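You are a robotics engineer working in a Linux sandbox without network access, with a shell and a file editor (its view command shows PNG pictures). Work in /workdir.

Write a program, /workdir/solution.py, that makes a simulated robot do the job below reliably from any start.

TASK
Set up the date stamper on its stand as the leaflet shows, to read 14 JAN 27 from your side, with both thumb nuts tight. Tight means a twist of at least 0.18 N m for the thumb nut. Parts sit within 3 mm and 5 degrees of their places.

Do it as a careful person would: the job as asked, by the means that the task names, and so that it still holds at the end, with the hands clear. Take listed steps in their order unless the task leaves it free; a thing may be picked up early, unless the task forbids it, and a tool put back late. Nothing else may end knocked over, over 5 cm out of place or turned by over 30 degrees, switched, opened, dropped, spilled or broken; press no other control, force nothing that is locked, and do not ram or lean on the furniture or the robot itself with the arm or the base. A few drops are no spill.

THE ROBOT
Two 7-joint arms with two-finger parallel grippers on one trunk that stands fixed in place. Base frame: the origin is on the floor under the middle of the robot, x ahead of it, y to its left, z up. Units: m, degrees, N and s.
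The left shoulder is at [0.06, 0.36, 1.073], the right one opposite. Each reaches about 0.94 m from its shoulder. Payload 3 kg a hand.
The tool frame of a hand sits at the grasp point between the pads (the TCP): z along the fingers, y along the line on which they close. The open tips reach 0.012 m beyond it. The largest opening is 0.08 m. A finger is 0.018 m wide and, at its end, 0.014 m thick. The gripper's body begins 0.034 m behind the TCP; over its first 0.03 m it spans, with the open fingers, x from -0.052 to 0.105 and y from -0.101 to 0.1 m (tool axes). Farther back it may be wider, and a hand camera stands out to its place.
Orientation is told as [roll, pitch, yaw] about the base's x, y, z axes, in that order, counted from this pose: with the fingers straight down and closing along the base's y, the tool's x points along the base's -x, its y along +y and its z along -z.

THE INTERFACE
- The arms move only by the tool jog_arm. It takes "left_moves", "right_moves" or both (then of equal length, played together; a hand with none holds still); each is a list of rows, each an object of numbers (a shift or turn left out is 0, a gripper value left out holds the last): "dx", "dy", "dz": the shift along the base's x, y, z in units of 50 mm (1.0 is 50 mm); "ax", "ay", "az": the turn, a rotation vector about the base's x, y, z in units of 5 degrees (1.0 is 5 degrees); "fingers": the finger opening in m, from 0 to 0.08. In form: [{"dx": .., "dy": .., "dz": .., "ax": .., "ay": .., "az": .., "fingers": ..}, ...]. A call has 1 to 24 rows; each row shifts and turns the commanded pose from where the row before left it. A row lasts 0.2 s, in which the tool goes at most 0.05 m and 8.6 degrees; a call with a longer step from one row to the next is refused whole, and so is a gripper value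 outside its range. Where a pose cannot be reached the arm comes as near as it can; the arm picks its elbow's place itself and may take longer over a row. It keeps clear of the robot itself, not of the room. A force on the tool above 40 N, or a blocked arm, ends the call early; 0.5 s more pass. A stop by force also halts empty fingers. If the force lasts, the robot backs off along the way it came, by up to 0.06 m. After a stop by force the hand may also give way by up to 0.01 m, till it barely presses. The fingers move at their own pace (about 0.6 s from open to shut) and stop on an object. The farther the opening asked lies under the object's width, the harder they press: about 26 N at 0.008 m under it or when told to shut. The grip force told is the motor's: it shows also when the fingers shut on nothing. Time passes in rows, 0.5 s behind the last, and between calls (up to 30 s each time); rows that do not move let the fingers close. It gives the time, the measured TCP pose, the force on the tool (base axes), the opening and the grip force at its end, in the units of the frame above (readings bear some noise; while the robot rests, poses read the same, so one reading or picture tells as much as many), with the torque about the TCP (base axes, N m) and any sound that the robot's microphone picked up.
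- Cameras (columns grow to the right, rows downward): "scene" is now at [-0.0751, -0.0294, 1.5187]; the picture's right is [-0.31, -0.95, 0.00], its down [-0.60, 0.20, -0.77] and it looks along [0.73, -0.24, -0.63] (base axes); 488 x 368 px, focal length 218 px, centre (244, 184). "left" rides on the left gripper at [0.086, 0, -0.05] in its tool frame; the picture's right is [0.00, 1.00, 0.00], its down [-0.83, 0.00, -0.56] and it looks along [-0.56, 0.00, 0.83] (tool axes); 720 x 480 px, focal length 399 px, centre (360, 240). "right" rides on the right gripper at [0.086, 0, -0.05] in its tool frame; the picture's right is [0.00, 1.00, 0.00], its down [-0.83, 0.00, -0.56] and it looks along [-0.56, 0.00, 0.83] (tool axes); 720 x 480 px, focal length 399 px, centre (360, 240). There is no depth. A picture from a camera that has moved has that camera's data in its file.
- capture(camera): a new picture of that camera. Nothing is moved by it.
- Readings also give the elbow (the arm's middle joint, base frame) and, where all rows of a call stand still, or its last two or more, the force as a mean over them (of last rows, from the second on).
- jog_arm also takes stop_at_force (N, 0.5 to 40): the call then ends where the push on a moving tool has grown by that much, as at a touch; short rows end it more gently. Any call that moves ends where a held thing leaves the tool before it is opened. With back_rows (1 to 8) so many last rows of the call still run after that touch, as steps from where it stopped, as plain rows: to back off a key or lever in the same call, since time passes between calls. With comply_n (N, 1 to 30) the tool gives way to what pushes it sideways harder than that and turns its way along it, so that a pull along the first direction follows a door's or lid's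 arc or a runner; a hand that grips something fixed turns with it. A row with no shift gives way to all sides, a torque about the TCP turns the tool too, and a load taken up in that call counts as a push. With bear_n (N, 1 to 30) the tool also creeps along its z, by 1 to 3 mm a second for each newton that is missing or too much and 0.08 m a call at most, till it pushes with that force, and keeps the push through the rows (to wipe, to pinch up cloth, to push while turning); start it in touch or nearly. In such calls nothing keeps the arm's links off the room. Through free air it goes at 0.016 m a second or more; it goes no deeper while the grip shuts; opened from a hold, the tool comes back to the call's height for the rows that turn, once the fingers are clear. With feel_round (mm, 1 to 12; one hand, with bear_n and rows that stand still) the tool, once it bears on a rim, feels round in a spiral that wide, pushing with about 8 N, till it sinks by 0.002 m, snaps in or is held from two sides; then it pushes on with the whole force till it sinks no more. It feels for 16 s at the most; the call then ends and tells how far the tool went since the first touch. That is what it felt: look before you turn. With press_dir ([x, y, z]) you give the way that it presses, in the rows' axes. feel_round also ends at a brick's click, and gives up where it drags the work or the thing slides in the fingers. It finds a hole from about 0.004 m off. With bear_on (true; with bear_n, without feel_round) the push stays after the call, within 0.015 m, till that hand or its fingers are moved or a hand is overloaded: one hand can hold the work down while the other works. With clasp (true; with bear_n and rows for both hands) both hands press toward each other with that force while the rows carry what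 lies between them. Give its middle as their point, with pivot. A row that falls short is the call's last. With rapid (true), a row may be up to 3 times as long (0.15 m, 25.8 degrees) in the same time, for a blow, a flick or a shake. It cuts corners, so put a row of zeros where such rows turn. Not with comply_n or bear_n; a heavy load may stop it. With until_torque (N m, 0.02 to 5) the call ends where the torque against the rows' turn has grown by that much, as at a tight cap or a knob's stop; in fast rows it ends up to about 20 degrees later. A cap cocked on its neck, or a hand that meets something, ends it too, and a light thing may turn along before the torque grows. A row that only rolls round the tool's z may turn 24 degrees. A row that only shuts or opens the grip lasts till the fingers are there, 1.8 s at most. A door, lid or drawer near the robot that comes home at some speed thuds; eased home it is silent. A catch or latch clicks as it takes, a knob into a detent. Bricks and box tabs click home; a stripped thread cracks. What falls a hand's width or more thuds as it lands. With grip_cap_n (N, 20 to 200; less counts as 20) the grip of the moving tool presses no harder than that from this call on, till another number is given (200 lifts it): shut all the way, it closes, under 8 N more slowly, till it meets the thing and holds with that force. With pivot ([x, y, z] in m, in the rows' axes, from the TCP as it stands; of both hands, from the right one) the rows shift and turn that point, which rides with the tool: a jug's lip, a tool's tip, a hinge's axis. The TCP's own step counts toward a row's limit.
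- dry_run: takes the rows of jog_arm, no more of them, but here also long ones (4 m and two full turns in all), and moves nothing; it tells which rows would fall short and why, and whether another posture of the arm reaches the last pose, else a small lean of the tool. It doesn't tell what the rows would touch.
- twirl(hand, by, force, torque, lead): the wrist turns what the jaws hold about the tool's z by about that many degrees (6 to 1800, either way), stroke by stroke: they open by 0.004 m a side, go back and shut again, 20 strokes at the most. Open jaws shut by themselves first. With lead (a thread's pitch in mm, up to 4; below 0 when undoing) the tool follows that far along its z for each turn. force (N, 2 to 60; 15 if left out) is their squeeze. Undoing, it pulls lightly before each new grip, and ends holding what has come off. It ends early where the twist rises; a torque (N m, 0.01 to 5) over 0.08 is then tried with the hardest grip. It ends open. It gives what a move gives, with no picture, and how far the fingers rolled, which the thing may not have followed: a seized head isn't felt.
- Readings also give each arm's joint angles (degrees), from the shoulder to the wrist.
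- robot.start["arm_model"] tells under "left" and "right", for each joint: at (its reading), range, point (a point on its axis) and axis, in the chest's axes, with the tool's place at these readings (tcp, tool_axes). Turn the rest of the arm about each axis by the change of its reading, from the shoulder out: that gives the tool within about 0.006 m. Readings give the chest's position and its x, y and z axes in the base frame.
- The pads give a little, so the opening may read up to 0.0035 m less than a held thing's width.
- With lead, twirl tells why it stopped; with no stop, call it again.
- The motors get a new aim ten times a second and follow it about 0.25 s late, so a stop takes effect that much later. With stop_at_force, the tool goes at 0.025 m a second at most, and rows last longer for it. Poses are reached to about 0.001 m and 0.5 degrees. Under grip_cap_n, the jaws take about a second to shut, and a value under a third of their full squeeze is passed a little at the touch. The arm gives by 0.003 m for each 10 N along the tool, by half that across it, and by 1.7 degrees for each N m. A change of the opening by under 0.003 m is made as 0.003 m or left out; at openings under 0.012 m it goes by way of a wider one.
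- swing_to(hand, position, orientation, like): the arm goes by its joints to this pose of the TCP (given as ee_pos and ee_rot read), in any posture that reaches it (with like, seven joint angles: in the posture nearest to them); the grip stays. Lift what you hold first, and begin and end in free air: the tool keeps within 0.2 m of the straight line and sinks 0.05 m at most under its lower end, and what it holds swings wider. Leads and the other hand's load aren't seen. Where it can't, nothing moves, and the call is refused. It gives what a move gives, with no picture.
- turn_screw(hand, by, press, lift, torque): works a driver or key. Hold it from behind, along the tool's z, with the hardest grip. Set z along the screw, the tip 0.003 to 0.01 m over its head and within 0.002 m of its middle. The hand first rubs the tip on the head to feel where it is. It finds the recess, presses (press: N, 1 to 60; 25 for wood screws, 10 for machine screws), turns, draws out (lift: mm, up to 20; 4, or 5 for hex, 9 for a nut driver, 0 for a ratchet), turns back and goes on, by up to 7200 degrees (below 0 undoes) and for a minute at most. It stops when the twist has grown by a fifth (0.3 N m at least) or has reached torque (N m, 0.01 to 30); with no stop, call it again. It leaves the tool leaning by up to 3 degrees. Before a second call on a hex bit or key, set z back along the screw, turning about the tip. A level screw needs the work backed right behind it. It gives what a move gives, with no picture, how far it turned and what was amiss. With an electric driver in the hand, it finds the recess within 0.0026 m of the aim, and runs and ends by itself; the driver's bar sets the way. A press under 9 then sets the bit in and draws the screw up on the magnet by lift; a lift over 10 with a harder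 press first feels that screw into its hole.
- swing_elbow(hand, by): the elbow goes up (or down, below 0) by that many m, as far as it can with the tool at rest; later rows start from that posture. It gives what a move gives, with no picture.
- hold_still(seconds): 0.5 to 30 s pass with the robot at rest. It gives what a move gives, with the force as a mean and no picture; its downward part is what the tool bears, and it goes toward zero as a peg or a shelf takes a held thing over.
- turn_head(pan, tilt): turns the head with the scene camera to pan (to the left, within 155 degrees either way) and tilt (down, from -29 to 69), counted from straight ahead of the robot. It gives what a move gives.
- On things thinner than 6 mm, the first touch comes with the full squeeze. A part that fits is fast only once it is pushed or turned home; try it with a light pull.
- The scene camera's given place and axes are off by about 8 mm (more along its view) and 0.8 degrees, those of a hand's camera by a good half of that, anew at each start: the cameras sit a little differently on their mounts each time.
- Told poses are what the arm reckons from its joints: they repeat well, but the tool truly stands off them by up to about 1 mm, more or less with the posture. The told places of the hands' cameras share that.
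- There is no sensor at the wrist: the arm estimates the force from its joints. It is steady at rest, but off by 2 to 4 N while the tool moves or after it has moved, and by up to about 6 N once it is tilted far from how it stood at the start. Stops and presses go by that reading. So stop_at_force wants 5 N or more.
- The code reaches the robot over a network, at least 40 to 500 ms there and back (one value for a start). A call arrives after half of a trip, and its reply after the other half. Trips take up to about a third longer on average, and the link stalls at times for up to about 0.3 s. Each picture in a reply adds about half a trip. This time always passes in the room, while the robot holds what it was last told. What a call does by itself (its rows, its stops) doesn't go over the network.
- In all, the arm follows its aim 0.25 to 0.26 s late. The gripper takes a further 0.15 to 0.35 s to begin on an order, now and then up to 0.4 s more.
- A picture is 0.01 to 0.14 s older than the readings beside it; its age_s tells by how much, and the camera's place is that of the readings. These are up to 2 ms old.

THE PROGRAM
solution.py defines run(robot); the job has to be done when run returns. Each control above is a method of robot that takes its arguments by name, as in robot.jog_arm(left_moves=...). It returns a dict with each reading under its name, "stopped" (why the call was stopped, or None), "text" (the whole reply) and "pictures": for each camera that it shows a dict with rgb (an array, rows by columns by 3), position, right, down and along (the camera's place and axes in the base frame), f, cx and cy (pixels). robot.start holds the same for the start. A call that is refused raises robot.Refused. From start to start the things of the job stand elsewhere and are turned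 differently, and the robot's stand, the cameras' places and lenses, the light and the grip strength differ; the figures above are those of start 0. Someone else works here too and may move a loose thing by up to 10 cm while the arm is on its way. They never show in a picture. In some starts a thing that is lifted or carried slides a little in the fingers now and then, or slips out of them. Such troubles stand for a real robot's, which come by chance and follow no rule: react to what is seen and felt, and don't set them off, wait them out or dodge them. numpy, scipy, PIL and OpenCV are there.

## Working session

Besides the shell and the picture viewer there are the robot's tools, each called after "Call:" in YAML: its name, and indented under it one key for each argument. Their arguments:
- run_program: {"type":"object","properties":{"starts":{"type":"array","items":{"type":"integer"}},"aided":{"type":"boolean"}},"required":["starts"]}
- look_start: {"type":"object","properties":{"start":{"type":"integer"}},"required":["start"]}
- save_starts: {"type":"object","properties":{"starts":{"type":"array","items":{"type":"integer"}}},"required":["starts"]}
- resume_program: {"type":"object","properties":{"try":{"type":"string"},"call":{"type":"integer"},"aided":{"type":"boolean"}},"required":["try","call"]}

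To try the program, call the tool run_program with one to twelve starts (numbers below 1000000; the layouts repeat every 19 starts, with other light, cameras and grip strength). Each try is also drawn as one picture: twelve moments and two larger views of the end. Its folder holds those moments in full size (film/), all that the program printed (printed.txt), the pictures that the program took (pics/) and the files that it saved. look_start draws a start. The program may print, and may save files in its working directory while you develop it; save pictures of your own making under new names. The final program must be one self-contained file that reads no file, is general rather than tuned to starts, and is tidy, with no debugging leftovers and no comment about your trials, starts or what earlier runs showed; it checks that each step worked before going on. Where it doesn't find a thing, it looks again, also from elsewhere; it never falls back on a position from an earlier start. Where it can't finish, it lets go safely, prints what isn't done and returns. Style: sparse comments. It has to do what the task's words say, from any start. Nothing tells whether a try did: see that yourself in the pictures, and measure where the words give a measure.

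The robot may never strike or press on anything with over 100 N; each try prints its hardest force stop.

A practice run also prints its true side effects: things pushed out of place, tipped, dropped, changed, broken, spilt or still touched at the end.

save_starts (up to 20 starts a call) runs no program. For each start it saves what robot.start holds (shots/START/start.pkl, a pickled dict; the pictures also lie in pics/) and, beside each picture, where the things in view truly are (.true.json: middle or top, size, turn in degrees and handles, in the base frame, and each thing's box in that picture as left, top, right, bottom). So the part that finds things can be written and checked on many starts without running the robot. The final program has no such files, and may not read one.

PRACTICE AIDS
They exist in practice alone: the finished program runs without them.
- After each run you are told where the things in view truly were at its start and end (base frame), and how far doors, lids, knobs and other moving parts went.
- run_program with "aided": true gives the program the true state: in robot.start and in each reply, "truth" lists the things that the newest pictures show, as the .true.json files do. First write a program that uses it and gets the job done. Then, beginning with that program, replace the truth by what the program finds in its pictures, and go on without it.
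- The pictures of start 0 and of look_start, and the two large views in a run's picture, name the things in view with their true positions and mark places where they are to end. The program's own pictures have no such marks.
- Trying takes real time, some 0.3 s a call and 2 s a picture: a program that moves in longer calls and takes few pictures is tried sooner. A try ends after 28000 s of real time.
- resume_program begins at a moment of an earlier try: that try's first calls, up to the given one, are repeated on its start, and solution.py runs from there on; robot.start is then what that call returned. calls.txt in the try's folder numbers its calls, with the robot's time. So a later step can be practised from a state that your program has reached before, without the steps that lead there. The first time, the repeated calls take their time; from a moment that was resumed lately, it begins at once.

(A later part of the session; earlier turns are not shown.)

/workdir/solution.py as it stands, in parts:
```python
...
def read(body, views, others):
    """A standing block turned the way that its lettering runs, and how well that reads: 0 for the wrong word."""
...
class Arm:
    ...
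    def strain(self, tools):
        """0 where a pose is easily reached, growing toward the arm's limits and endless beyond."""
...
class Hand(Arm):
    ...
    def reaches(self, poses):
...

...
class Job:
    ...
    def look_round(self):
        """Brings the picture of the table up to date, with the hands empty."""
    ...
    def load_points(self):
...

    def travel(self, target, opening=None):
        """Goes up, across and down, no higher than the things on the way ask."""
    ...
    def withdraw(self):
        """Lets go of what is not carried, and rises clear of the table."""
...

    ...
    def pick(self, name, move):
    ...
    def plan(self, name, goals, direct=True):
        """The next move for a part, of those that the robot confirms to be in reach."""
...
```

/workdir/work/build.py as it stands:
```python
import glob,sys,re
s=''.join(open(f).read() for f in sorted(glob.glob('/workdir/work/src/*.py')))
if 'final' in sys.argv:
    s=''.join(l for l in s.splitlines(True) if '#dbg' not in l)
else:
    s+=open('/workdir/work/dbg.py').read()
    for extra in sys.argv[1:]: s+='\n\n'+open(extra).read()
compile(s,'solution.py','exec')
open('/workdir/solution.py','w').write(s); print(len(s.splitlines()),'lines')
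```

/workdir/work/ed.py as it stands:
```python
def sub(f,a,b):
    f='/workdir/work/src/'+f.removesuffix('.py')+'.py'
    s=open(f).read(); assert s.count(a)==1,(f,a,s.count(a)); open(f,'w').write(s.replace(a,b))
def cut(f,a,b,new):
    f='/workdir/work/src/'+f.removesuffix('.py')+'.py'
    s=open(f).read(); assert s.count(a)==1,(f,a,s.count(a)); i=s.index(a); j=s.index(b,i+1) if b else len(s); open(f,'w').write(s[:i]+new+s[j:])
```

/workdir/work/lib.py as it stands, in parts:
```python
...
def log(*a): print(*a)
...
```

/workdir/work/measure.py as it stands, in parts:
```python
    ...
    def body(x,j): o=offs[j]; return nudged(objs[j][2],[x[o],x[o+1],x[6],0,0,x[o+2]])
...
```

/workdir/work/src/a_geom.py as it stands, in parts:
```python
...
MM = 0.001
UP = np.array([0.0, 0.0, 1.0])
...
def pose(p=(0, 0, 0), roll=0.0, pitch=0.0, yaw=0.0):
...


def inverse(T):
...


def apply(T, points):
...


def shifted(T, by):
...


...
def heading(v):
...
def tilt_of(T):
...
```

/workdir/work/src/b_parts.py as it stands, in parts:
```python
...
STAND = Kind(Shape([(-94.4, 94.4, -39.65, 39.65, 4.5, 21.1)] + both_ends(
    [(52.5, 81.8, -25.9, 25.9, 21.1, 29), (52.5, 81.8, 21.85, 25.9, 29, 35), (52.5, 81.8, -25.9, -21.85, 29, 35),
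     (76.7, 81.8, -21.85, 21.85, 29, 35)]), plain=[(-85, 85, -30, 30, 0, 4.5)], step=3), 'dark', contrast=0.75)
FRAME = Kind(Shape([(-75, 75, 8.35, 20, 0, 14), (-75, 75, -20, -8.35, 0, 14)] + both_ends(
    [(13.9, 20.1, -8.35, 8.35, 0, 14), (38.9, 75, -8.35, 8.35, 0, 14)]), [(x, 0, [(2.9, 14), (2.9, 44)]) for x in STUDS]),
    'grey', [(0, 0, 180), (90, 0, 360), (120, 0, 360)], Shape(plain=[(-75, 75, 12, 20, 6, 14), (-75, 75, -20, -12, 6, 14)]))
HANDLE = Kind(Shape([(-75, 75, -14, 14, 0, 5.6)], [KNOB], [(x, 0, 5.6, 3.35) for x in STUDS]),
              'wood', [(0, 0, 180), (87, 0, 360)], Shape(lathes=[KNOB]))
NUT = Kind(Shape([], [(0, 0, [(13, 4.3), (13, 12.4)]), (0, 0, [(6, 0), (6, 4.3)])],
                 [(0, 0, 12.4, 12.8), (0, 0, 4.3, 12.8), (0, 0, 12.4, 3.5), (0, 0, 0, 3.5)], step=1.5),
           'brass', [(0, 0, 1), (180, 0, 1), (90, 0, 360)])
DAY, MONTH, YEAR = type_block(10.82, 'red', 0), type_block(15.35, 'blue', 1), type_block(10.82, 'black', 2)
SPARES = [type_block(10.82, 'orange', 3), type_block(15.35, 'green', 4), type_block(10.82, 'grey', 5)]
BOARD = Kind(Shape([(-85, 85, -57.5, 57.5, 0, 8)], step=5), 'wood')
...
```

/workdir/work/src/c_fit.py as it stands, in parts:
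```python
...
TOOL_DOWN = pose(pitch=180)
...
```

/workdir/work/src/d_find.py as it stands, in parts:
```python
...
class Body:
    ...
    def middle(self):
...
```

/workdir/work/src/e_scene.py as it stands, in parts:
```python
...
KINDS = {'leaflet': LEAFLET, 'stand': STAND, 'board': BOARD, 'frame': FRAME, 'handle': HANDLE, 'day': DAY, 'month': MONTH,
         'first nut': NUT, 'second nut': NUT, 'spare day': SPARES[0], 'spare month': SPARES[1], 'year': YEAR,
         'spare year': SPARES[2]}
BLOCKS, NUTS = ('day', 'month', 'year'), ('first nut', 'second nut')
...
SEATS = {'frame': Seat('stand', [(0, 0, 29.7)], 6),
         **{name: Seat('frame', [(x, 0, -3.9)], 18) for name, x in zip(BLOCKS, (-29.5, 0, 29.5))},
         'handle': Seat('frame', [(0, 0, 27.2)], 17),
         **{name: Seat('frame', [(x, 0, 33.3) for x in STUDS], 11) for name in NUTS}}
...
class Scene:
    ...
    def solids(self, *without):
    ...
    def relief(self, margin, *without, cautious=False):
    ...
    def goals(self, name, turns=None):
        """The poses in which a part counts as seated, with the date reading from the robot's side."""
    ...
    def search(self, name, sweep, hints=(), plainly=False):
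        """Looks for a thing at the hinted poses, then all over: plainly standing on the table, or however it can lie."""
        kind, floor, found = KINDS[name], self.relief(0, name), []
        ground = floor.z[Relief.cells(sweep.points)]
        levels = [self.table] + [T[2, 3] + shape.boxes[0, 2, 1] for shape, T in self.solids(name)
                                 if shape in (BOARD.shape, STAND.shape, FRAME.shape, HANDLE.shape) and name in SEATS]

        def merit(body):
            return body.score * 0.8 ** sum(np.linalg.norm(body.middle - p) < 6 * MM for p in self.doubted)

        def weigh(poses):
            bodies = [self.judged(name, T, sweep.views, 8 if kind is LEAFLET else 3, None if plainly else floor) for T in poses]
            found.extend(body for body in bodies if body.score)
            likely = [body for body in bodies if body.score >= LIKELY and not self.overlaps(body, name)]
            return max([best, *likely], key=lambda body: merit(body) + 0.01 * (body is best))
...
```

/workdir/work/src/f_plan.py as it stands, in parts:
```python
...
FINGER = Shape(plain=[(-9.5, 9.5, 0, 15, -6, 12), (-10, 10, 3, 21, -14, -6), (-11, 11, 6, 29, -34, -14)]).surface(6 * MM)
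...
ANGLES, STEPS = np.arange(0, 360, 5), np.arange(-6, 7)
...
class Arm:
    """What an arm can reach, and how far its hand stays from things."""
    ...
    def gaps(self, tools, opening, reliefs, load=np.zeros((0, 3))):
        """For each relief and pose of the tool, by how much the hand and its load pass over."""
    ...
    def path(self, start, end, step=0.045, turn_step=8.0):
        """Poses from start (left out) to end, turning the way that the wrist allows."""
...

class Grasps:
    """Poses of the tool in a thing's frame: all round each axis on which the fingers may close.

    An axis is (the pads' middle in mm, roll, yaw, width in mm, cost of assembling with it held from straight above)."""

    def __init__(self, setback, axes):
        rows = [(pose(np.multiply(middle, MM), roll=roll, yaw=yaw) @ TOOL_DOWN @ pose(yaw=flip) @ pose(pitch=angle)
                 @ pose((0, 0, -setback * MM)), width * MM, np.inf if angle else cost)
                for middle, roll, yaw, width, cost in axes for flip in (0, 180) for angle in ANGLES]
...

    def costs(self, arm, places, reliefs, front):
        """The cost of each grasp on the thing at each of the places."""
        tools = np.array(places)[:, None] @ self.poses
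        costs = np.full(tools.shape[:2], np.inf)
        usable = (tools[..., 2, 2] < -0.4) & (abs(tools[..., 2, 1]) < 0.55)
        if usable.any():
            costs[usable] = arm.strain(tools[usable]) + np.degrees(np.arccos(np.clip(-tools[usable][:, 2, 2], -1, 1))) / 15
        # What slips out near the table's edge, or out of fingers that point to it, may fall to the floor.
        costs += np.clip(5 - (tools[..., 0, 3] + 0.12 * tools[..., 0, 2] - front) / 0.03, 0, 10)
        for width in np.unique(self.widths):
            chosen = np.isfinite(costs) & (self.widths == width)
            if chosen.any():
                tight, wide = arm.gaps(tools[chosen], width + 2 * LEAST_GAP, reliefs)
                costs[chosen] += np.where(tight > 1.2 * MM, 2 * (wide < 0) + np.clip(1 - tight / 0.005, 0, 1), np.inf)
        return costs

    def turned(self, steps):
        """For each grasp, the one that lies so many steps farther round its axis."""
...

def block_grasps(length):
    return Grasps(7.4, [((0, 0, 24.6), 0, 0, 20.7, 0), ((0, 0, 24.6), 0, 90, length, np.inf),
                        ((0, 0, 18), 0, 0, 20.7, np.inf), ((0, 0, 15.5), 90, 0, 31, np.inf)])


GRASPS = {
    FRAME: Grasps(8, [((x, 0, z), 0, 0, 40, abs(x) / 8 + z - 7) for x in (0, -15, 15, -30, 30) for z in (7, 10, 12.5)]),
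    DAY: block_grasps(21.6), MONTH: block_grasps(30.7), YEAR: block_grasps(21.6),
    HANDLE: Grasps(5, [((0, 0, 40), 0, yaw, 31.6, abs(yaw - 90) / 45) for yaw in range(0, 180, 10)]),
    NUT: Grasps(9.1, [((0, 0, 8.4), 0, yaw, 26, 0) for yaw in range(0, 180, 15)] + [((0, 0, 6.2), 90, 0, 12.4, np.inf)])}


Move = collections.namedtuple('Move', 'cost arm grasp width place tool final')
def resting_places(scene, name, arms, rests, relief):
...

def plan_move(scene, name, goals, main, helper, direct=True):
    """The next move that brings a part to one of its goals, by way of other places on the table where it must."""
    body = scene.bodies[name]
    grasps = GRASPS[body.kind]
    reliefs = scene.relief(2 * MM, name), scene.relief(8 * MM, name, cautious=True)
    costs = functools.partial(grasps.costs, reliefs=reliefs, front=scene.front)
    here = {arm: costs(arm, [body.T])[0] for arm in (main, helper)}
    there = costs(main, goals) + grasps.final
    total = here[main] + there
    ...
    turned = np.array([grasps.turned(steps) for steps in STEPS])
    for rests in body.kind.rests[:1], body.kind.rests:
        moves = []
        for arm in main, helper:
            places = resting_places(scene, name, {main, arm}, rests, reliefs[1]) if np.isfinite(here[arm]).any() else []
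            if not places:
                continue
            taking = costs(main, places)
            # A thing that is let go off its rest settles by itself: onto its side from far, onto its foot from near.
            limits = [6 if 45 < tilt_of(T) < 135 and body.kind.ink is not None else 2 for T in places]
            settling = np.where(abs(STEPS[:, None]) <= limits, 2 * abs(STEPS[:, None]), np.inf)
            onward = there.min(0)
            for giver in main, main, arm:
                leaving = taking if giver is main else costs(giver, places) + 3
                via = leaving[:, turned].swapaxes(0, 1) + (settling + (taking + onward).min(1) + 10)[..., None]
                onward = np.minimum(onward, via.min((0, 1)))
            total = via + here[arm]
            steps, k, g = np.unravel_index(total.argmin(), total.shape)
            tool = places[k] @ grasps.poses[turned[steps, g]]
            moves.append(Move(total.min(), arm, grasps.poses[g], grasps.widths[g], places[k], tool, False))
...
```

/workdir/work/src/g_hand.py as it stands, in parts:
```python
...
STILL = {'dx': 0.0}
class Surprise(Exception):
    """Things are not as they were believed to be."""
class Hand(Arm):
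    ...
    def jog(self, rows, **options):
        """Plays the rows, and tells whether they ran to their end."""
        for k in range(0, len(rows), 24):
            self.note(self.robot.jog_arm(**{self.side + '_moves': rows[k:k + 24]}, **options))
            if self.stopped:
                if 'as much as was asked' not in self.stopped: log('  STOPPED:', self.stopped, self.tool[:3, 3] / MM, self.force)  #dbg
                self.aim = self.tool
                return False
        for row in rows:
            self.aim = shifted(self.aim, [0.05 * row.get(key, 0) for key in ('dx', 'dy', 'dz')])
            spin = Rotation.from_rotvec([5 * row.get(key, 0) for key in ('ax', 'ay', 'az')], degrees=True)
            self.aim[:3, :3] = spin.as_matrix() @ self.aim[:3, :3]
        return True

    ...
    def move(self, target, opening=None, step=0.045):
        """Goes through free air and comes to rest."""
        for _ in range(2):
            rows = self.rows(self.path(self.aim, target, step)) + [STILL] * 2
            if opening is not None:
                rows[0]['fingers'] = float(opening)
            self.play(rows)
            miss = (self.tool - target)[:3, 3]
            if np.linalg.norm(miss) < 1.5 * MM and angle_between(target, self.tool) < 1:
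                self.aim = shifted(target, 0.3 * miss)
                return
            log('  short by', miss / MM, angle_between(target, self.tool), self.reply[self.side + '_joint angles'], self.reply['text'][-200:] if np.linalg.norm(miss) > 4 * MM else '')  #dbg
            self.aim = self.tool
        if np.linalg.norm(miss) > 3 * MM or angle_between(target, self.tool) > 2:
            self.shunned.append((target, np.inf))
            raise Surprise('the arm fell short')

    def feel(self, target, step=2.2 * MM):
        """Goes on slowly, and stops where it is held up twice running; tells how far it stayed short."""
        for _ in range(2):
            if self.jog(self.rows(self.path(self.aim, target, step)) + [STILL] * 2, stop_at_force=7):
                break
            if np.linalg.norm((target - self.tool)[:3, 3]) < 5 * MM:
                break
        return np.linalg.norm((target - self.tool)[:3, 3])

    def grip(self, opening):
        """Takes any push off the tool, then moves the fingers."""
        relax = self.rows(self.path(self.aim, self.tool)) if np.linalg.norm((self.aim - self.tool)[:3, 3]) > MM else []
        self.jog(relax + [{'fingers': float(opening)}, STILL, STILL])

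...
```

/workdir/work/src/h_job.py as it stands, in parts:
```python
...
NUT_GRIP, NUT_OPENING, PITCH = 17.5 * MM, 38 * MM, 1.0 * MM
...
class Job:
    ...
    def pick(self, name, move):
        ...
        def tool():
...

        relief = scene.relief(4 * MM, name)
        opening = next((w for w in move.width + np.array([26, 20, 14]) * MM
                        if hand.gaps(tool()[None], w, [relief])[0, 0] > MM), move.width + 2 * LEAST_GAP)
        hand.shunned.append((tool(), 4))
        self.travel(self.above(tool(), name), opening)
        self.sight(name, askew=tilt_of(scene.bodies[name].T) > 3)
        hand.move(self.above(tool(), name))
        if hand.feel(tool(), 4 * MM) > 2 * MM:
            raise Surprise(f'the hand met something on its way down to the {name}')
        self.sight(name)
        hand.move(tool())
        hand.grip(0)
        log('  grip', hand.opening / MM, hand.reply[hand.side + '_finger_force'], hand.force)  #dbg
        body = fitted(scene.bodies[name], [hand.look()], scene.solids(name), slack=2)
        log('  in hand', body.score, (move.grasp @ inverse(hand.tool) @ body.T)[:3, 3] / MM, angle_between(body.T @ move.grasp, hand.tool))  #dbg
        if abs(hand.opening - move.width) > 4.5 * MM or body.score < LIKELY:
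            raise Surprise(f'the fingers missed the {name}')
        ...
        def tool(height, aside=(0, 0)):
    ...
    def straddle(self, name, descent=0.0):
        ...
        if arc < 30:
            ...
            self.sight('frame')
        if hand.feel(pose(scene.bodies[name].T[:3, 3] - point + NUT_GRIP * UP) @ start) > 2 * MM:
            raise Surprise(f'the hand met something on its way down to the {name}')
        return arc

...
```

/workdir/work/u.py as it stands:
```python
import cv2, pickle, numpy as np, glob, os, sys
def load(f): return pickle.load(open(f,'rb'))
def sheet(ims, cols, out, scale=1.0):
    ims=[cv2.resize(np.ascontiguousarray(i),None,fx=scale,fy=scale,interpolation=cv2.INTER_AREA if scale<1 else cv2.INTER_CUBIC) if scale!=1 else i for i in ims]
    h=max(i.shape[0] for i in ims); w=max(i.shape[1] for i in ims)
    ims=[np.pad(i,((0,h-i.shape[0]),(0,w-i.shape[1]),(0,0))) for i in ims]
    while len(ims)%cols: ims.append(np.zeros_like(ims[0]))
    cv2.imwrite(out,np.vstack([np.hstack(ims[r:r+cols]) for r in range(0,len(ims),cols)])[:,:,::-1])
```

View /workdir/work/v0.png

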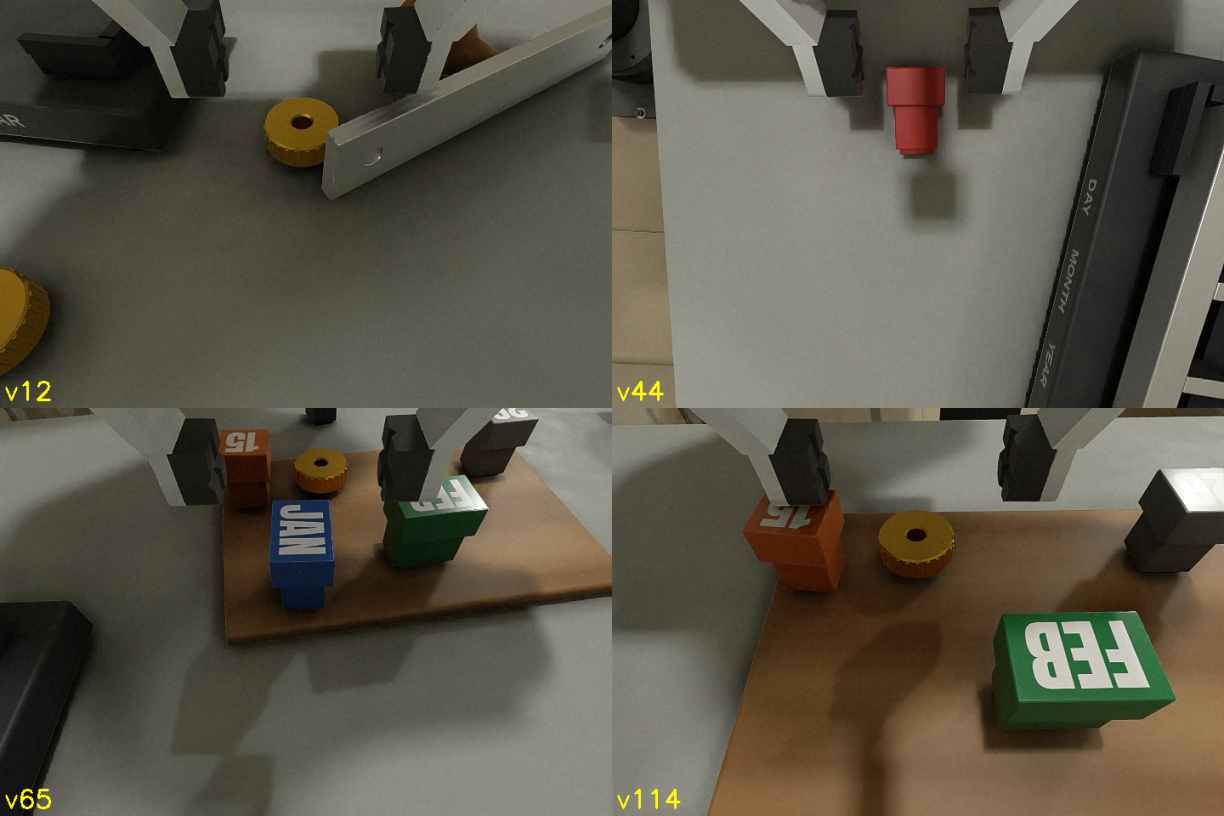

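```bash
cd /workdir/runs; grep -h "table" 024_start*/log.txt | head -8 | cut -c1-250; for s in 41 51 38 45; do echo == $s; grep -v "confirm\|held\|in hand\|grip" 025_start$s/log.txt | cut -c1-220 | head -30; done
cd ../work; cat > t8.py <<'E'
from lib import *
import pickle
for run in sys.argv[1:]:
    table,front,B,cl=pickle.load(open(f'/workdir/runs/{run}/scene.pkl','rb'))
    print(run,table,front)
    for n,T in B.items(): print('  ',n,(apply(T,KINDS[n].shape.middle)*1000).round(0),T[:3,2].round(2),round(heading(T[:,0])))
E
python3 t8.py 025_start41 025_start51 025_start44
```

```text
v7 table 729.85 front 0.55 leaflet 0.68; stand 0.72; board 0.54; frame 0.70; handle 0.62; day 0.80; month 0.60; first nut 0.68; second nut 0.66; spare day 0.69; spare month 0.79; year 0.75; spare year 0.74;
v73 table 729.85 front 0.55 leaflet 0.68; stand 0.66; board 0.59; second nut 0.67; spare day 0.73; spare month 0.78; spare year 0.70; frame 0.66; handle 0.69; day 1.00; month 1.00; first nut 0.64; year 1.00;
v7 table 729.59 front 0.55 leaflet 0.71; stand 0.71; board 0.55; frame 0.69; handle 0.62; day 0.82; month 0.79; first nut 0.66; second nut 0.64; spare day 0.64; spare month 0.75; year 0.77; spare year 0.72;
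v7 table 729.38 front 0.55 leaflet 0.73; stand 0.81; board 0.59; frame 0.74; handle 0.56; day 0.82; month 0.81; first nut 0.68; second nut 0.66; spare day 0.76; spare month 0.84; year 0.92; spare year 0.76;
v7 table 730.08 front 0.55 leaflet 0.76; stand 0.85; board 0.67; frame 0.73; handle 0.70; day 0.97; month 0.93; first nut 0.72; second nut 0.71; spare day 0.82; spare month 0.90; year 0.95; spare year 0.86;
v45 table 730.08 front 0.55 leaflet 0.75; stand 0.81; board 0.62; handle 0.70; first nut 0.70; second nut 0.67; spare day 0.85; spare month 0.91; spare year 0.87; frame 0.76; day 0.93; month 0.94; year 0.40;
v54 table 730.08 front 0.55 leaflet 0.73; stand 0.79; board 0.67; handle 0.66; first nut 0.69; second nut 0.64; spare day 0.85; spare month 0.91; spare year 0.87; frame 0.75; day 0.97; month 0.91; year 0.37;
v63 table 730.08 front 0.55 leaflet 0.76; stand 0.81; board 0.65; handle 0.70; first nut 0.70; second nut 0.68; spare day 0.84; spare month 0.89; spare year 0.83; frame 0.77; day 0.97; month 0.96; year 0.41;
== 41
v3   short by [-1.3  0.8  0.5] 0.00 [16.0, 39.1, 9.1, 75.2, -6.3, 66.2, 25.6] 
v7 right camera [-1.63 -0.82  1.78 -0.08  0.05  0.3 ] [89.95 90.64 80.59]
v7 table 729.60 front 0.55 leaflet 0.75; stand 0.85; board 0.61; frame 0.65; handle 0.64; day 0.86; month 0.72; first nut 0.67; second nut 0.67; year 0.78;
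v7   short by [ 1.4   0.27 -1.2 ] 0.15 [-8.6, 28.7, 4.9, 124.1, -5.2, 27.5, 2.6] 
v11 DROP first nut [ 0.74 -0.48  0.83] [ 0.16 -0.05 -0.99]
v15 DROP handle [ 0.68 -0.46  0.83] [ 0.11 -0.3  -0.95]
v19 DROP second nut [ 0.68 -0.47  0.83] [ 0.34 -0.54 -0.77]
v23 DROP month [ 0.73 -0.12  0.83] [ 0.47  0.11 -0.87]
v31 table 729.60 front 0.55 leaflet 0.74; stand 0.84; board 0.63; frame 0.67; day 0.85; year 0.79; handle 0.73; month 0.66; first nut 0.67; second nut 0.67; spare year 0.46;
v31 FRAME 2.43 right lean 0.01 0.01 seat
v35   short by [ 1.47  1.28 -1.16] 0.25 [-8.2, 46.6, 13.9, 92.9, -15.9, 42.3, -72.6] 
v37   sunk [ 0.32 -0.29  0.1 ] [-0.3 -0.4 -0.2]
v38 DAY 4.35 right lean 0.00 0.02 seat
v44   sunk [0.09 0.24 0.48] [ 0.2 -0.8  2.3]
v45 MONTH 26.91 right lean 2.00 2.00 [ 0.73 -0.58  0.74]
v49   down [0.8  0.02 0.51] [-1.1 -1.4  2.3]
v50 MONTH 16.32 right lean 28.00 55.00 [ 0.73 -0.66  0.73]
v62 table 729.60 front 0.55 leaflet 0.74; stand 0.77; board 0.60; year 0.76; handle 0.74; first nut 0.68; second nut 0.68; frame 0.70; day 0.93; month 0.64;
v62 MONTH 19.60 right lean 16.00 60.00 [ 0.75 -0.61  0.73]
v62   short by [ 1.14  1.88 -0.04] 0.26 [-39.9, 65.3, 30.0, 56.9, -15.1, 72.0, -121.5] 
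v66   down [-0.15 -0.1   1.2 ] [-0.8 -0.2  1.9]
v67 SURPRISE the month has moved
v67   short by [-0.6 -1.1 -0.9] 0.33 [-37.6, 20.0, 18.0, 107.8, -11.3, 65.2, -14.0] 
v75 table 729.60 front 0.55 leaflet 0.73; stand 0.77; board 0.62; year 0.77; handle 0.73; first nut 0.66; second nut 0.65; frame 0.72; day 0.94; month 0.81;
v75 MONTH 0.58 right lean 0.00 0.01 seat
v81   sunk [ 0.04 -0.34  0.07] [ 0.5 -1.2  2.6]
v82 YEAR 15.37 right lean 20.01 20.00 [ 0.77 -0.55  0.73]
v86   down [0.19 0.13 0.25] [-1.  -1.2  7.5]
v87 YEAR 2.58 right lean 0.00 0.02 seat
v87   short by [1.01 1.55 0.31] 0.13 [-21.7, 54.9, 9.3, 77.1, -10.2, 48.7, 20.3] 
== 51
v7 right camera [ 2.32 -1.47 -5.44  0.84 -0.14 -0.36] [100.78  88.42  74.76]
v7 table 728.15 front 0.55 leaflet 0.73; stand 0.70; board 0.57; frame 0.60; handle 0.64; day 0.85; month 0.71; first nut 0.69; second nut 0.65; year 0.80;
v11 DROP month [ 0.66 -0.11  0.83] [ 0.  0. -1.]
v15 DROP day [ 0.67 -0.37  0.83] [ 0.09 -0.42 -0.9 ]
v15   short by [-0.3 -1.  -1.2] 0.00 [42.4, 32.5, -40.7, 116.8, -8.4, 35.4, 91.9] 
v19 DROP second nut [ 0.65 -0.14  0.83] [ 0.11 -0.2  -0.97]
v23 DROP first nut [ 0.74 -0.56  0.83] [ 0.19 -0.33 -0.92]
v36   short by [-0.2  0.5 -1.5] 0.22 [-9.8, 29.2, 22.5, 97.0, -13.1, 56.4, -162.4] 
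v39 table 728.15 front 0.55 leaflet 0.75; stand 0.76; board 0.57; frame 0.66; handle 0.66; year 0.83; day 0.77; month 0.60; first nut 0.56; spare day 0.81; second nut 0.40;
v39 DAY 11.89 right lean 0.00 0.00 [ 0.78 -0.27  0.73]
v39   short by [ 1.78  0.9  -0.41] 0.39 [-12.5, 34.5, 11.3, 112.4, -11.4, 34.1, -95.9] 
v43   down [ 0.8  -0.2  -1.35] [-1.3 -2.1  1.9]
v44 FRAME 1.28 right lean 0.01 0.04 seat
v48   short by [ 1.14 -1.03 -0.31] 0.40 [22.3, 38.1, -21.0, 111.6, 24.1, 34.2, 68.0] 
v50   sunk [0.1  0.19 0.32] [ 0.  -2.  -0.5]
v51 DAY 3.59 right lean 0.00 0.07 seat
v57   sunk [ 0.38 -0.09  0.43] [ 0.3 -1.5  0.5]
v58 MONTH 42.62 right lean 49.54 27.00 [ 0.71 -0.58  0.74]
v58   short by [1.3  1.33 0.04] 0.24 [40.4, 46.7, -9.7, 91.5, -41.5, 69.6, -42.5] 
v59 SURPRISE the hand met something on its way down to the month
v74   short by [ 0.  -0.7 -1.5] 0.17 [8.6, 26.8, -29.0, 102.4, 15.8, 54.7, 42.9] 
v75 table 728.15 front 0.55 leaflet 0.74; stand 0.75; board 0.56; handle 0.63; year 0.83; month 0.61; first nut 0.54; spare day 0.80; frame 0.70; day 0.85; second nut 0.41;
v75 MONTH 44.46 right lean 24.57 52.00 [ 0.7  -0.55  0.74]
v79   down [-0.1   0.75  3.4 ] [-1.2 -1.3  1. ]
v80 SURPRISE the month is not where it was
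v89   short by [-0.3  1.3  0.7] 0.14 [9.7, 20.1, -20.2, 113.3, 9.2, 48.2, -15.5] 
v93   short by [-1.1 -0.5 -1. ] 0.22 [-4.7, 28.0, 16.3, 97.7, -9.2, 55.5, -165.0] 
v96 table 728.15 front 0.55 leaflet 0.74; stand 0.74; board 0.58; handle 0.66; year 0.84; first nut 0.61; spare day 0.79; frame 0.70; day 0.85; month 0.58; second nut 0.38;
v96 MONTH 17.19 right lean 28.00 55.00 [ 0.7  -0.56  0.73]
v100   down [ 0.6  -0.36  0.51] [-1.3 -1.5  5. ]
== 38
v7 right camera [-3.75  3.71 -3.79  0.37 -0.16 -0.13] [103.24  96.17  85.83]
v7 table 729.40 front 0.55 leaflet 0.73; stand 0.83; board 0.60; frame 0.65; handle 0.59; day 0.88; month 0.64; first nut 0.69; second nut 0.63; year 0.77;
v7   short by [-1.11  0.04 -1.5 ] 0.23 [-12.0, 33.6, 30.2, 122.4, -32.2, 31.9, -152.8] 
v11 DROP month [ 0.74 -0.06  0.83] [ 0.27  0.63 -0.73]
v15 DROP frame [ 0.67 -0.09  0.83] [ 0.01  0.62 -0.79]
== 45
v7 right camera [-2.75 -1.36 -0.23  0.61 -0.12 -0.44] [96.01 95.72 86.92]
v7 table 729.62 front 0.55 leaflet 0.72; stand 0.76; board 0.59; frame 0.72; handle 0.60; day 0.81; month 0.78; first nut 0.70; second nut 0.67; year 0.83;
v7   short by [-0.39  1.76 -0.71] 0.24 [-8.8, 27.3, 9.5, 127.1, -10.4, 26.2, -69.0] 
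v11 DROP frame [ 0.75 -0.48  0.83] [ 0.18 -0.11 -0.98]
025_start41 0.7295953076370613 0.548
   leaflet [ 918. -349.  862.] [-0.87 -0.    0.49] -90
   stand [ 744. -315.  747.] [-0.  0.  1.] 86
   board [694. -90. 734.] [0. 0. 1.] 90
   first nut [ 824. -511.  736.] [ 0. -0. -1.] 0
   second nut [ 693. -459.  736.] [ 0. -0. -1.] 9
   frame [ 744. -315.  781.] [-0. -0.  1.] -94
   handle [ 745. -315.  813.] [-0. -0.  1.] -94
   day [ 746. -285.  771.] [-0. -0.  1.] -94
   month [ 744. -315.  771.] [-0. -0.  1.] -94
   year [ 742. -344.  771.] [-0. -0.  1.] -94
025_start51 0.7281457939561481 0.548
   leaflet [ 916. -376.  861.] [-0.87 -0.01  0.49] -89
   stand [ 672. -345.  746.] [-0.  0.  1.] 98
   board [ 700. -145.  732.] [0. 0. 1.] 90
   first nut [ 826. -589.  741.] [ 0.06 -1.    0.  ] 3
   spare day [ 676. -238.  750.] [-0.01 -0.23  0.97] -88
   frame [ 673. -345.  780.] [-0.  0.  1.] -82
   handle [ 673. -345.  812.] [-0.  0.  1.] 98
   day [ 669. -316.  769.] [-0.  0.  1.] -82
   month [ 673. -345.  770.] [-0.  0.  1.] -82
   year [ 677. -375.  770.] [-0.  0.  1.] -82
025_start44 0.7294996656136766 0.548
   leaflet [ 911. -381.  862.] [-0.87  0.03  0.49] -92
   stand [ 740. -374.  747.] [0. 0. 1.] 110
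   board [ 700. -144.  733.] [0. 0. 1.] 90
   handle [ 765. -688.  756.] [-0.  0.  1.] 137
   day [ 796. -111.  745.] [-0.  0.  1.] -161
   first nut [ 644. -551.  736.] [-0.  0.  1.] 4
   second nut [ 598. -499.  736.] [0. 0. 1.] 22
   month [ 672. -593.  739.] [-0.52 -0.84  0.16] -32
   frame [ 787. -233.  755.] [ 0.11 -0.01  0.99] 102
   year [ 821. -342.  740.] [-0.58 -0.8   0.12] -126
```

```bash
cd /workdir/work; mkdir -p bak/src_c; cp src/*.py bak/src_c/; cat > e1.py <<'E'
from ed import *
sub('e_scene',"""        levels = [self.table] + [T[2, 3] + shape.boxes[0, 2, 1] for shape, T in self.solids(name)
                                 if shape in (BOARD.shape, STAND.shape, FRAME.shape, HANDLE.shape) and name in SEATS]
""","""        bases = (BOARD, STAND, FRAME, HANDLE) if name in SEATS else (BOARD,) if kind in SPARES else ()
        levels = [self.table] + [body.T[2, 3] + body.kind.shape.boxes[0, 2, 1] for other, body in self.bodies.items()
                                 if body.kind in bases and other != name]
""")
cut('g_hand','    def feel(self','    def grip(',"""    def feel(self, target, step=2.2 * MM, near=5 * MM):
        \"\"\"Goes on slowly, and stops where it is held up near the target or twice running; tells how far it stayed short.\"\"\"
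        for _ in range(2):
            if self.jog(self.rows(self.path(self.aim, target, step)) + [STILL] * 2, stop_at_force=7):
                break
            if np.linalg.norm((target - self.tool)[:3, 3]) > 4.5 * MM or near < 5 * MM: log('  felt', (self.tool - target)[:3, 3] / MM, self.force)  #dbg
            if np.linalg.norm((target - self.tool)[:3, 3]) < near:
                break
        return np.linalg.norm((target - self.tool)[:3, 3])

    def descend(self, target, name, step=2.2 * MM):
        if self.feel(target, step, near=2 * MM) > 2 * MM:
            raise Surprise(f'the hand met something on its way down to the {name}')

""")
sub('h_job',"""        if hand.feel(tool(), 4 * MM) > 2 * MM:
            raise Surprise(f'the hand met something on its way down to the {name}')
""","""        hand.descend(tool(), name, 4 * MM)
""")
sub('h_job',"""        if hand.feel(pose(scene.bodies[name].T[:3, 3] - point + NUT_GRIP * UP) @ start) > 2 * MM:
            raise Surprise(f'the hand met something on its way down to the {name}')
""","""        hand.descend(shifted(start, scene.bodies[name].T[:3, 3] + NUT_GRIP * UP - point), name)
""")
sub('g_hand',", self.reply['text'][-200:] if np.linalg.norm(miss) > 4 * MM else '')",", self.force)")
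cut('f_plan','class Grasps:','    def costs(',"""# A line on which the fingers may close, in a thing's frame (mm, degrees). `final` is the cost of assembling the thing
# held so from straight above; `aside` is how far the line passes from the pads' middle.
Axis = collections.namedtuple('Axis', 'point width yaw final roll aside', defaults=(0, np.inf, 0, 0))


class Grasps:
    \"\"\"Poses of the tool in a thing's frame: all round each axis, and set back from it.\"\"\"

    def __init__(self, setback, axes):
        rows = [(pose(np.multiply(axis.point, MM), roll=axis.roll, yaw=axis.yaw) @ TOOL_DOWN @ pose(yaw=flip) @ pose(pitch=angle)
                 @ pose((axis.aside * MM, 0, -setback * MM)), axis.width * MM, np.inf if angle else axis.final, abs(axis.aside))
                for axis in axes for flip in (0, 180) for angle in ANGLES]
        self.poses, self.widths, self.final, self.risks = map(np.array, zip(*rows))

""")
sub('f_plan',"front) / 0.03, 0, 10)\n","front) / 0.03, 0, 10) + self.risks\n")
cut('f_plan','def block_grasps','Move = ',"""def block_grasps(length):
    return Grasps(7.4, [Axis((0, 0, 24.6), 20.7, final=0), Axis((0, 0, 24.6), length, 90),
                        Axis((0, 0, 18), 20.7), Axis((0, 0, 15.5), 31, roll=90)])


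GRASPS = {
    FRAME: Grasps(8, [Axis((x, 0, z), 40, final=abs(x) / 8 + z - 7) for x in (0, -15, 15, -30, 30) for z in (7, 10, 12.5)]),
    DAY: block_grasps(21.6), MONTH: block_grasps(30.7), YEAR: block_grasps(21.6),
    HANDLE: Grasps(5, [Axis((0, 0, 40), 31.6, yaw, abs(yaw - 90) / 45) for yaw in range(0, 180, 10)]),
    NUT: Grasps(9.1, [Axis((0, 0, 8.4), 26, yaw, 0) for yaw in range(0, 180, 15)] + [Axis((0, 0, 6.2), 12.4, roll=90)]
                + [Axis((0, 0, 6.6), 26, yaw, aside=aside) for yaw in range(0, 180, 30) for aside in (-6, 6)])}
""")
sub('f_plan',"""            # A thing that is let go off its rest settles by itself: onto its side from far, onto its foot from near.
            limits = [6 if 45 < tilt_of(T) < 135 and body.kind.ink is not None else 2 for T in places]
""","""            # Let go off its rest, a block settles onto its side and a nut onto its foot from far, all else only from near.
            limits = [6 if (tilt_of(T) < 45 if body.kind is NUT else 45 < tilt_of(T) < 135 and name in BLOCKS) else 2 for T in places]
""")
E
python3 e1.py
cat > t9.py <<'E'
from lib import *
import pickle
def scene_of(run):
    table,front,B,cl=pickle.load(open(f'/workdir/runs/{run}/scene.pkl','rb'))
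    sc=Scene(); sc.table,sc.front,sc.clutter=table,front,cl; sc.bodies={n:Body(KINDS[n],T) for n,T in B.items()}
    return sc
def chain(sc,name):
    t=time.time()
    for _ in range(5):
        m=plan_move(sc,name,sc.goals(name),Arm('right'),Arm('left'))
        if m is None: print('   no plan'); break
        t0=sc.bodies[name].T@m.grasp
        print('   ',m.arm.side,f'{m.cost:.1f} w {m.width*1000:.0f} lean {180-tilt_of(t0):.0f} -> {180-tilt_of(m.tool):.0f}',m.place[:3,3],f'let go at {tilt_of(m.tool@inverse(m.grasp)):.0f} rest {tilt_of(m.place):.0f} {time.time()-t:.0f}s'); sc.bodies[name].T=m.place
        if m.final: break
if __name__=='__main__':
  for a in sys.argv[1:]:
    run,name=a.split(':'); print(a); chain(scene_of(run),name)
E
python3 t9.py "025_start41:first nut" "025_start41:second nut" "025_start51:first nut" 025_start44:frame; /usr/bin/time -v python3 t9.py "025_start41:first nut" 2>&1 | grep Maxim
```

```text
025_start41:first nut
   no plan
025_start41:second nut
   no plan
025_start51:first nut
    right 33.8 w 12 lean 10 -> 10 [ 0.77 -0.56  0.74] let go at 90 rest 90 11s
    right 22.5 w 26 lean 50 -> 25 [ 0.77 -0.57  0.73] let go at 15 rest 0 16s
    right 0.6 w 26 lean 0 -> 0 [ 0.68 -0.4   0.79] let go at 0 rest 0 18s
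025_start44:frame
   no plan
```

```bash
cd /workdir/work; cat > t10.py <<'E'
from t9 import *
sc=scene_of('025_start41'); name='second nut'; body=sc.bodies[name]; g=GRASPS[NUT]; arm=Arm('right')
print(body.T, sc.table)
reliefs = sc.relief(2 * MM, name), sc.relief(8 * MM, name, cautious=True)
c=g.costs(arm,[body.T],reliefs,sc.front)[0]
ok=np.isfinite(c); print(ok.sum())
tools=body.T@g.poses
gap=arm.gaps(tools,0.036,reliefs)[0]
for lo,hi in ((0,1),(4,6),(9,11),(19,21),(29,31),(39,41),(44,46),(49,51)):
    lean=np.degrees(np.arccos(-tools[:,2,2].clip(-1,1)))
    for r in (0,6):
        m=(lean>=lo)&(lean<=hi)&(g.risks==r)&(g.widths>0.02); print(lo,r,gap[m].max()*1000,c[m].min())
print(FINGER[:,2].max(),FINGER[:,0].max())
E
python3 t10.py
```

```text
[[ 0.99  0.15  0.    0.69]
 [ 0.15 -0.99 -0.   -0.46]
 [ 0.    0.   -1.    0.74]
 [ 0.    0.    0.    1.  ]] 0.7295953076370613
97
0 0 1.1215806 inf
0 6 2.9222965 6.438557894333786
4 0 0.30690432 inf
4 6 2.6291013 6.807521225390478
9 0 -0.48178434 inf
9 6 2.3593903 7.194796722427395
19 0 -1.9506216 inf
19 6 1.9008517 7.953171075347532
29 0 -3.237903 inf
29 6 1.5614629 8.687715504472616
39 0 -4.3046474 inf
39 6 1.3515353 9.396355758259816
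44 0 -4.7448277 inf
44 6 1.2972951 9.740537135618473
49 0 -5.118251 inf
49 6 1.2775064 10.077840137183092
0.012000000000000002 0.011
```

```bash
cd /workdir/work; cat > t10.py <<'E'
from t9 import *
sc=scene_of('025_start41'); name='second nut'; body=sc.bodies[name]; g=GRASPS[NUT]; arm=Arm('right')
reliefs = sc.relief(2 * MM, name), sc.relief(8 * MM, name, cautious=True)
here=g.costs(arm,[body.T],reliefs,sc.front)[0]
places=resting_places(sc,name,{arm},NUT.rests[2:],reliefs[1]); print(len(places))
c=g.costs(arm,places,reliefs,sc.front)
print('finite on rim',np.isfinite(c).any(0).sum(), 'corner', (np.isfinite(c).any(0)&(g.risks>0)).sum())
for st in range(-4,5):
    t=here+c[:,g.turned(st)].min(0); print(st,t.min())
lean0=np.degrees(np.arccos(-(body.T@g.poses)[:,2,2].clip(-1,1)))
print('here max lean',lean0[np.isfinite(here)].max())
P=places[0]; tools=P@g.poses; lean=np.degrees(np.arccos(-tools[:,2,2].clip(-1,1))); gap=arm.gaps(tools,0.036,reliefs)[0]
for i in np.nonzero((g.risks>0)&(abs(tools[:,2,1])<0.1)&(lean0>34)&(lean0<56)&(lean<66))[0][:40]: print(round(lean0[i]),round(lean[i]),here[i].round(1),round(gap[i]*1000,1))
E
python3 t10.py
```

```text
120
finite on rim 256 corner 120
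-4 inf
-3 inf
-2 inf
-1 inf
0 inf
1 inf
2 inf
3 18.655038449733894
4 18.091213955054126
here max lean 50.00344464105258
55 35 inf -21.4
50 40 inf -28.1
45 45 inf -38.4
40 50 inf -46.6
35 55 inf -53.5
35 55 inf -89.9
40 50 inf -81.1
45 45 inf -71.8
50 40 inf -62.3
55 35 inf -52.5
55 35 inf -8.0
50 40 inf -14.0
45 45 inf -20.3
40 50 inf -28.7
35 55 inf -36.3
35 55 9.6 -99.7
40 50 10.0 -90.3
45 45 10.3 -80.3
50 40 10.7 -70.0
55 35 inf -59.4
```

```bash
cd /workdir/work; cat > e1.py <<'E'
from ed import *
cut('f_plan',"            # Let go off its rest","            onward = there.min(0)","""            limits = [leeway_of(body.kind, T) for T in places]
            settling = np.where(5 * abs(STEPS[:, None]) <= limits, 2 * abs(STEPS[:, None]), np.inf)
""")
sub('f_plan',"def plan_move(","""def leeway_of(kind, T):
    \"\"\"From how many degrees off a thing that is let go settles into that rest.\"\"\"
    on_side = 45 < tilt_of(T) < 135
    if kind is NUT:
        return 15 if on_side else 30
    return 30 if on_side and kind.ink is not None else 10


def plan_move(""")
E
python3 e1.py; python3 t9.py "025_start41:first nut" "025_start41:second nut" "025_start51:first nut"; cat > mem2.py <<'E'
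from t9 import *
import resource
chain(scene_of('025_start41'),'first nut'); print(resource.getrusage(0).ru_maxrss/1024)
E
python3 mem2.py
```

```text
025_start41:first nut
    right 82.0 w 26 lean 5 -> 5 [ 0.77 -0.56  0.74] let go at 180 rest 180 9s
    right 56.0 w 26 lean 50 -> 25 [ 0.71 -0.57  0.74] let go at 105 rest 90 18s
    right 21.9 w 26 lean 50 -> 25 [ 0.71 -0.56  0.73] let go at 15 rest 0 22s
    right 0.0 w 26 lean 0 -> 0 [ 0.75 -0.25  0.79] let go at 0 rest 0 23s
025_start41:second nut
    right 56.6 w 26 lean 50 -> 25 [ 0.7  -0.57  0.74] let go at 105 rest 90 10s
    right 21.9 w 26 lean 50 -> 25 [ 0.7  -0.58  0.73] let go at 15 rest 0 14s
    right 0.0 w 26 lean 0 -> 0 [ 0.75 -0.25  0.79] let go at 0 rest 0 16s
025_start51:first nut
    right 33.8 w 12 lean 10 -> 10 [ 0.77 -0.56  0.74] let go at 90 rest 90 9s
    right 22.5 w 26 lean 50 -> 25 [ 0.77 -0.57  0.73] let go at 15 rest 0 12s
    right 0.6 w 26 lean 0 -> 0 [ 0.68 -0.4   0.79] let go at 0 rest 0 14s
    right 82.0 w 26 lean 5 -> 5 [ 0.77 -0.56  0.74] let go at 180 rest 180 9s
    right 56.0 w 26 lean 50 -> 25 [ 0.71 -0.57  0.74] let go at 105 rest 90 17s
    right 21.9 w 26 lean 50 -> 25 [ 0.71 -0.56  0.73] let go at 15 rest 0 20s
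    right 0.0 w 26 lean 0 -> 0 [ 0.75 -0.25  0.79] let go at 0 rest 0 22s
472.90625
```

```bash
cd /workdir/work; ls ../runs/025_start41/pics | head -3; python3 - <<'E'
import json,glob
for s in (41,51,38,39,44,45):
    f=sorted(glob.glob(f'/workdir/runs/025_start{s}/pics/*scene*.json'))
    print(s,f[:1], json.load(open(f[0]))['position'] if f else None)
E
```

```text
000_left.json
000_left.png
000_right.json
41 ['/workdir/runs/025_start41/pics/000_scene.json'] [-0.0794, -0.0289, 1.5107]
51 ['/workdir/runs/025_start51/pics/000_scene.json'] [-0.0761, -0.0213, 1.5127]
38 ['/workdir/runs/025_start38/pics/000_scene.json'] [-0.0778, -0.0344, 1.5171]
39 ['/workdir/runs/025_start39/pics/000_scene.json'] [-0.075, -0.0136, 1.512]
44 ['/workdir/runs/025_start44/pics/000_scene.json'] [-0.0789, -0.0289, 1.5114]
45 ['/workdir/runs/025_start45/pics/000_scene.json'] [-0.0826, -0.0264, 1.5047]
```

```bash
cd /workdir/work; cat > drop.py <<'E'
STRESS = {-0.0794: 41, -0.0761: 51, -0.0778: 38, -0.075: 39, -0.0789: 44, -0.0826: 45}


def before(job):
    global MAX_ROUNDS
    hand = job.right
    p = hand.robot.start['pictures']['scene']['position']
    if not any(abs(p[0] - x) < 6e-5 for x in STRESS) or min(abs(p[1] - y) for y in (-0.0289, -0.0213, -0.0344, -0.0136, -0.0264)) > 6e-5:
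        return
    Job.tighten = lambda self, name: None
    Job.run_down = lambda self, name: None
    MAX_ROUNDS = 7
    rng = np.random.default_rng(int(abs(p[0]) * 1e6))
    job.left.move(job.left.home)
    job.look_round()
    names = [str(n) for n in rng.choice(['day', 'month', 'year', 'first nut', 'second nut', 'handle', 'frame'], 4, replace=False)]
    for name in sorted(names, key=lambda n: n == 'frame'):
        try:
            move = job.plan(name, job.scene.goals(name))
            if move is None or move.arm is not hand:
                continue
            job.pick(name, move)
            for _ in range(200):
                t = pose((rng.uniform(0.65, 0.78), rng.uniform(-0.6, -0.05), 0.83), yaw=rng.uniform(-90, 90)) @ pose(pitch=-rng.uniform(0, 45)) @ TOOL_DOWN
                r = job.scene.relief(8 * MM, cautious=True)
                if np.isfinite(hand.strain(t[None])[0]) and 0.012 < hand.gaps(t[None], 0.08, [r], job.load_points())[0, 0] and hand.reaches([t]):
                    break
            job.travel(t)
            log('DROP', name, t[:3, 3], t[:3, 2])
            hand.grip(0.08)
            job.held = None
            job.withdraw()
        except (Surprise, KeyError) as s:
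            log('drop test', s)
            job.look_round()
E
python3 build.py drop.py; python3 -c "import ast;ast.parse(open('/workdir/solution.py').read())"; tail -5 /workdir/solution.py
```

```text
1709 lines
            job.held = None
            job.withdraw()
        except (Surprise, KeyError) as s:
            log('drop test', s)
            job.look_round()
```

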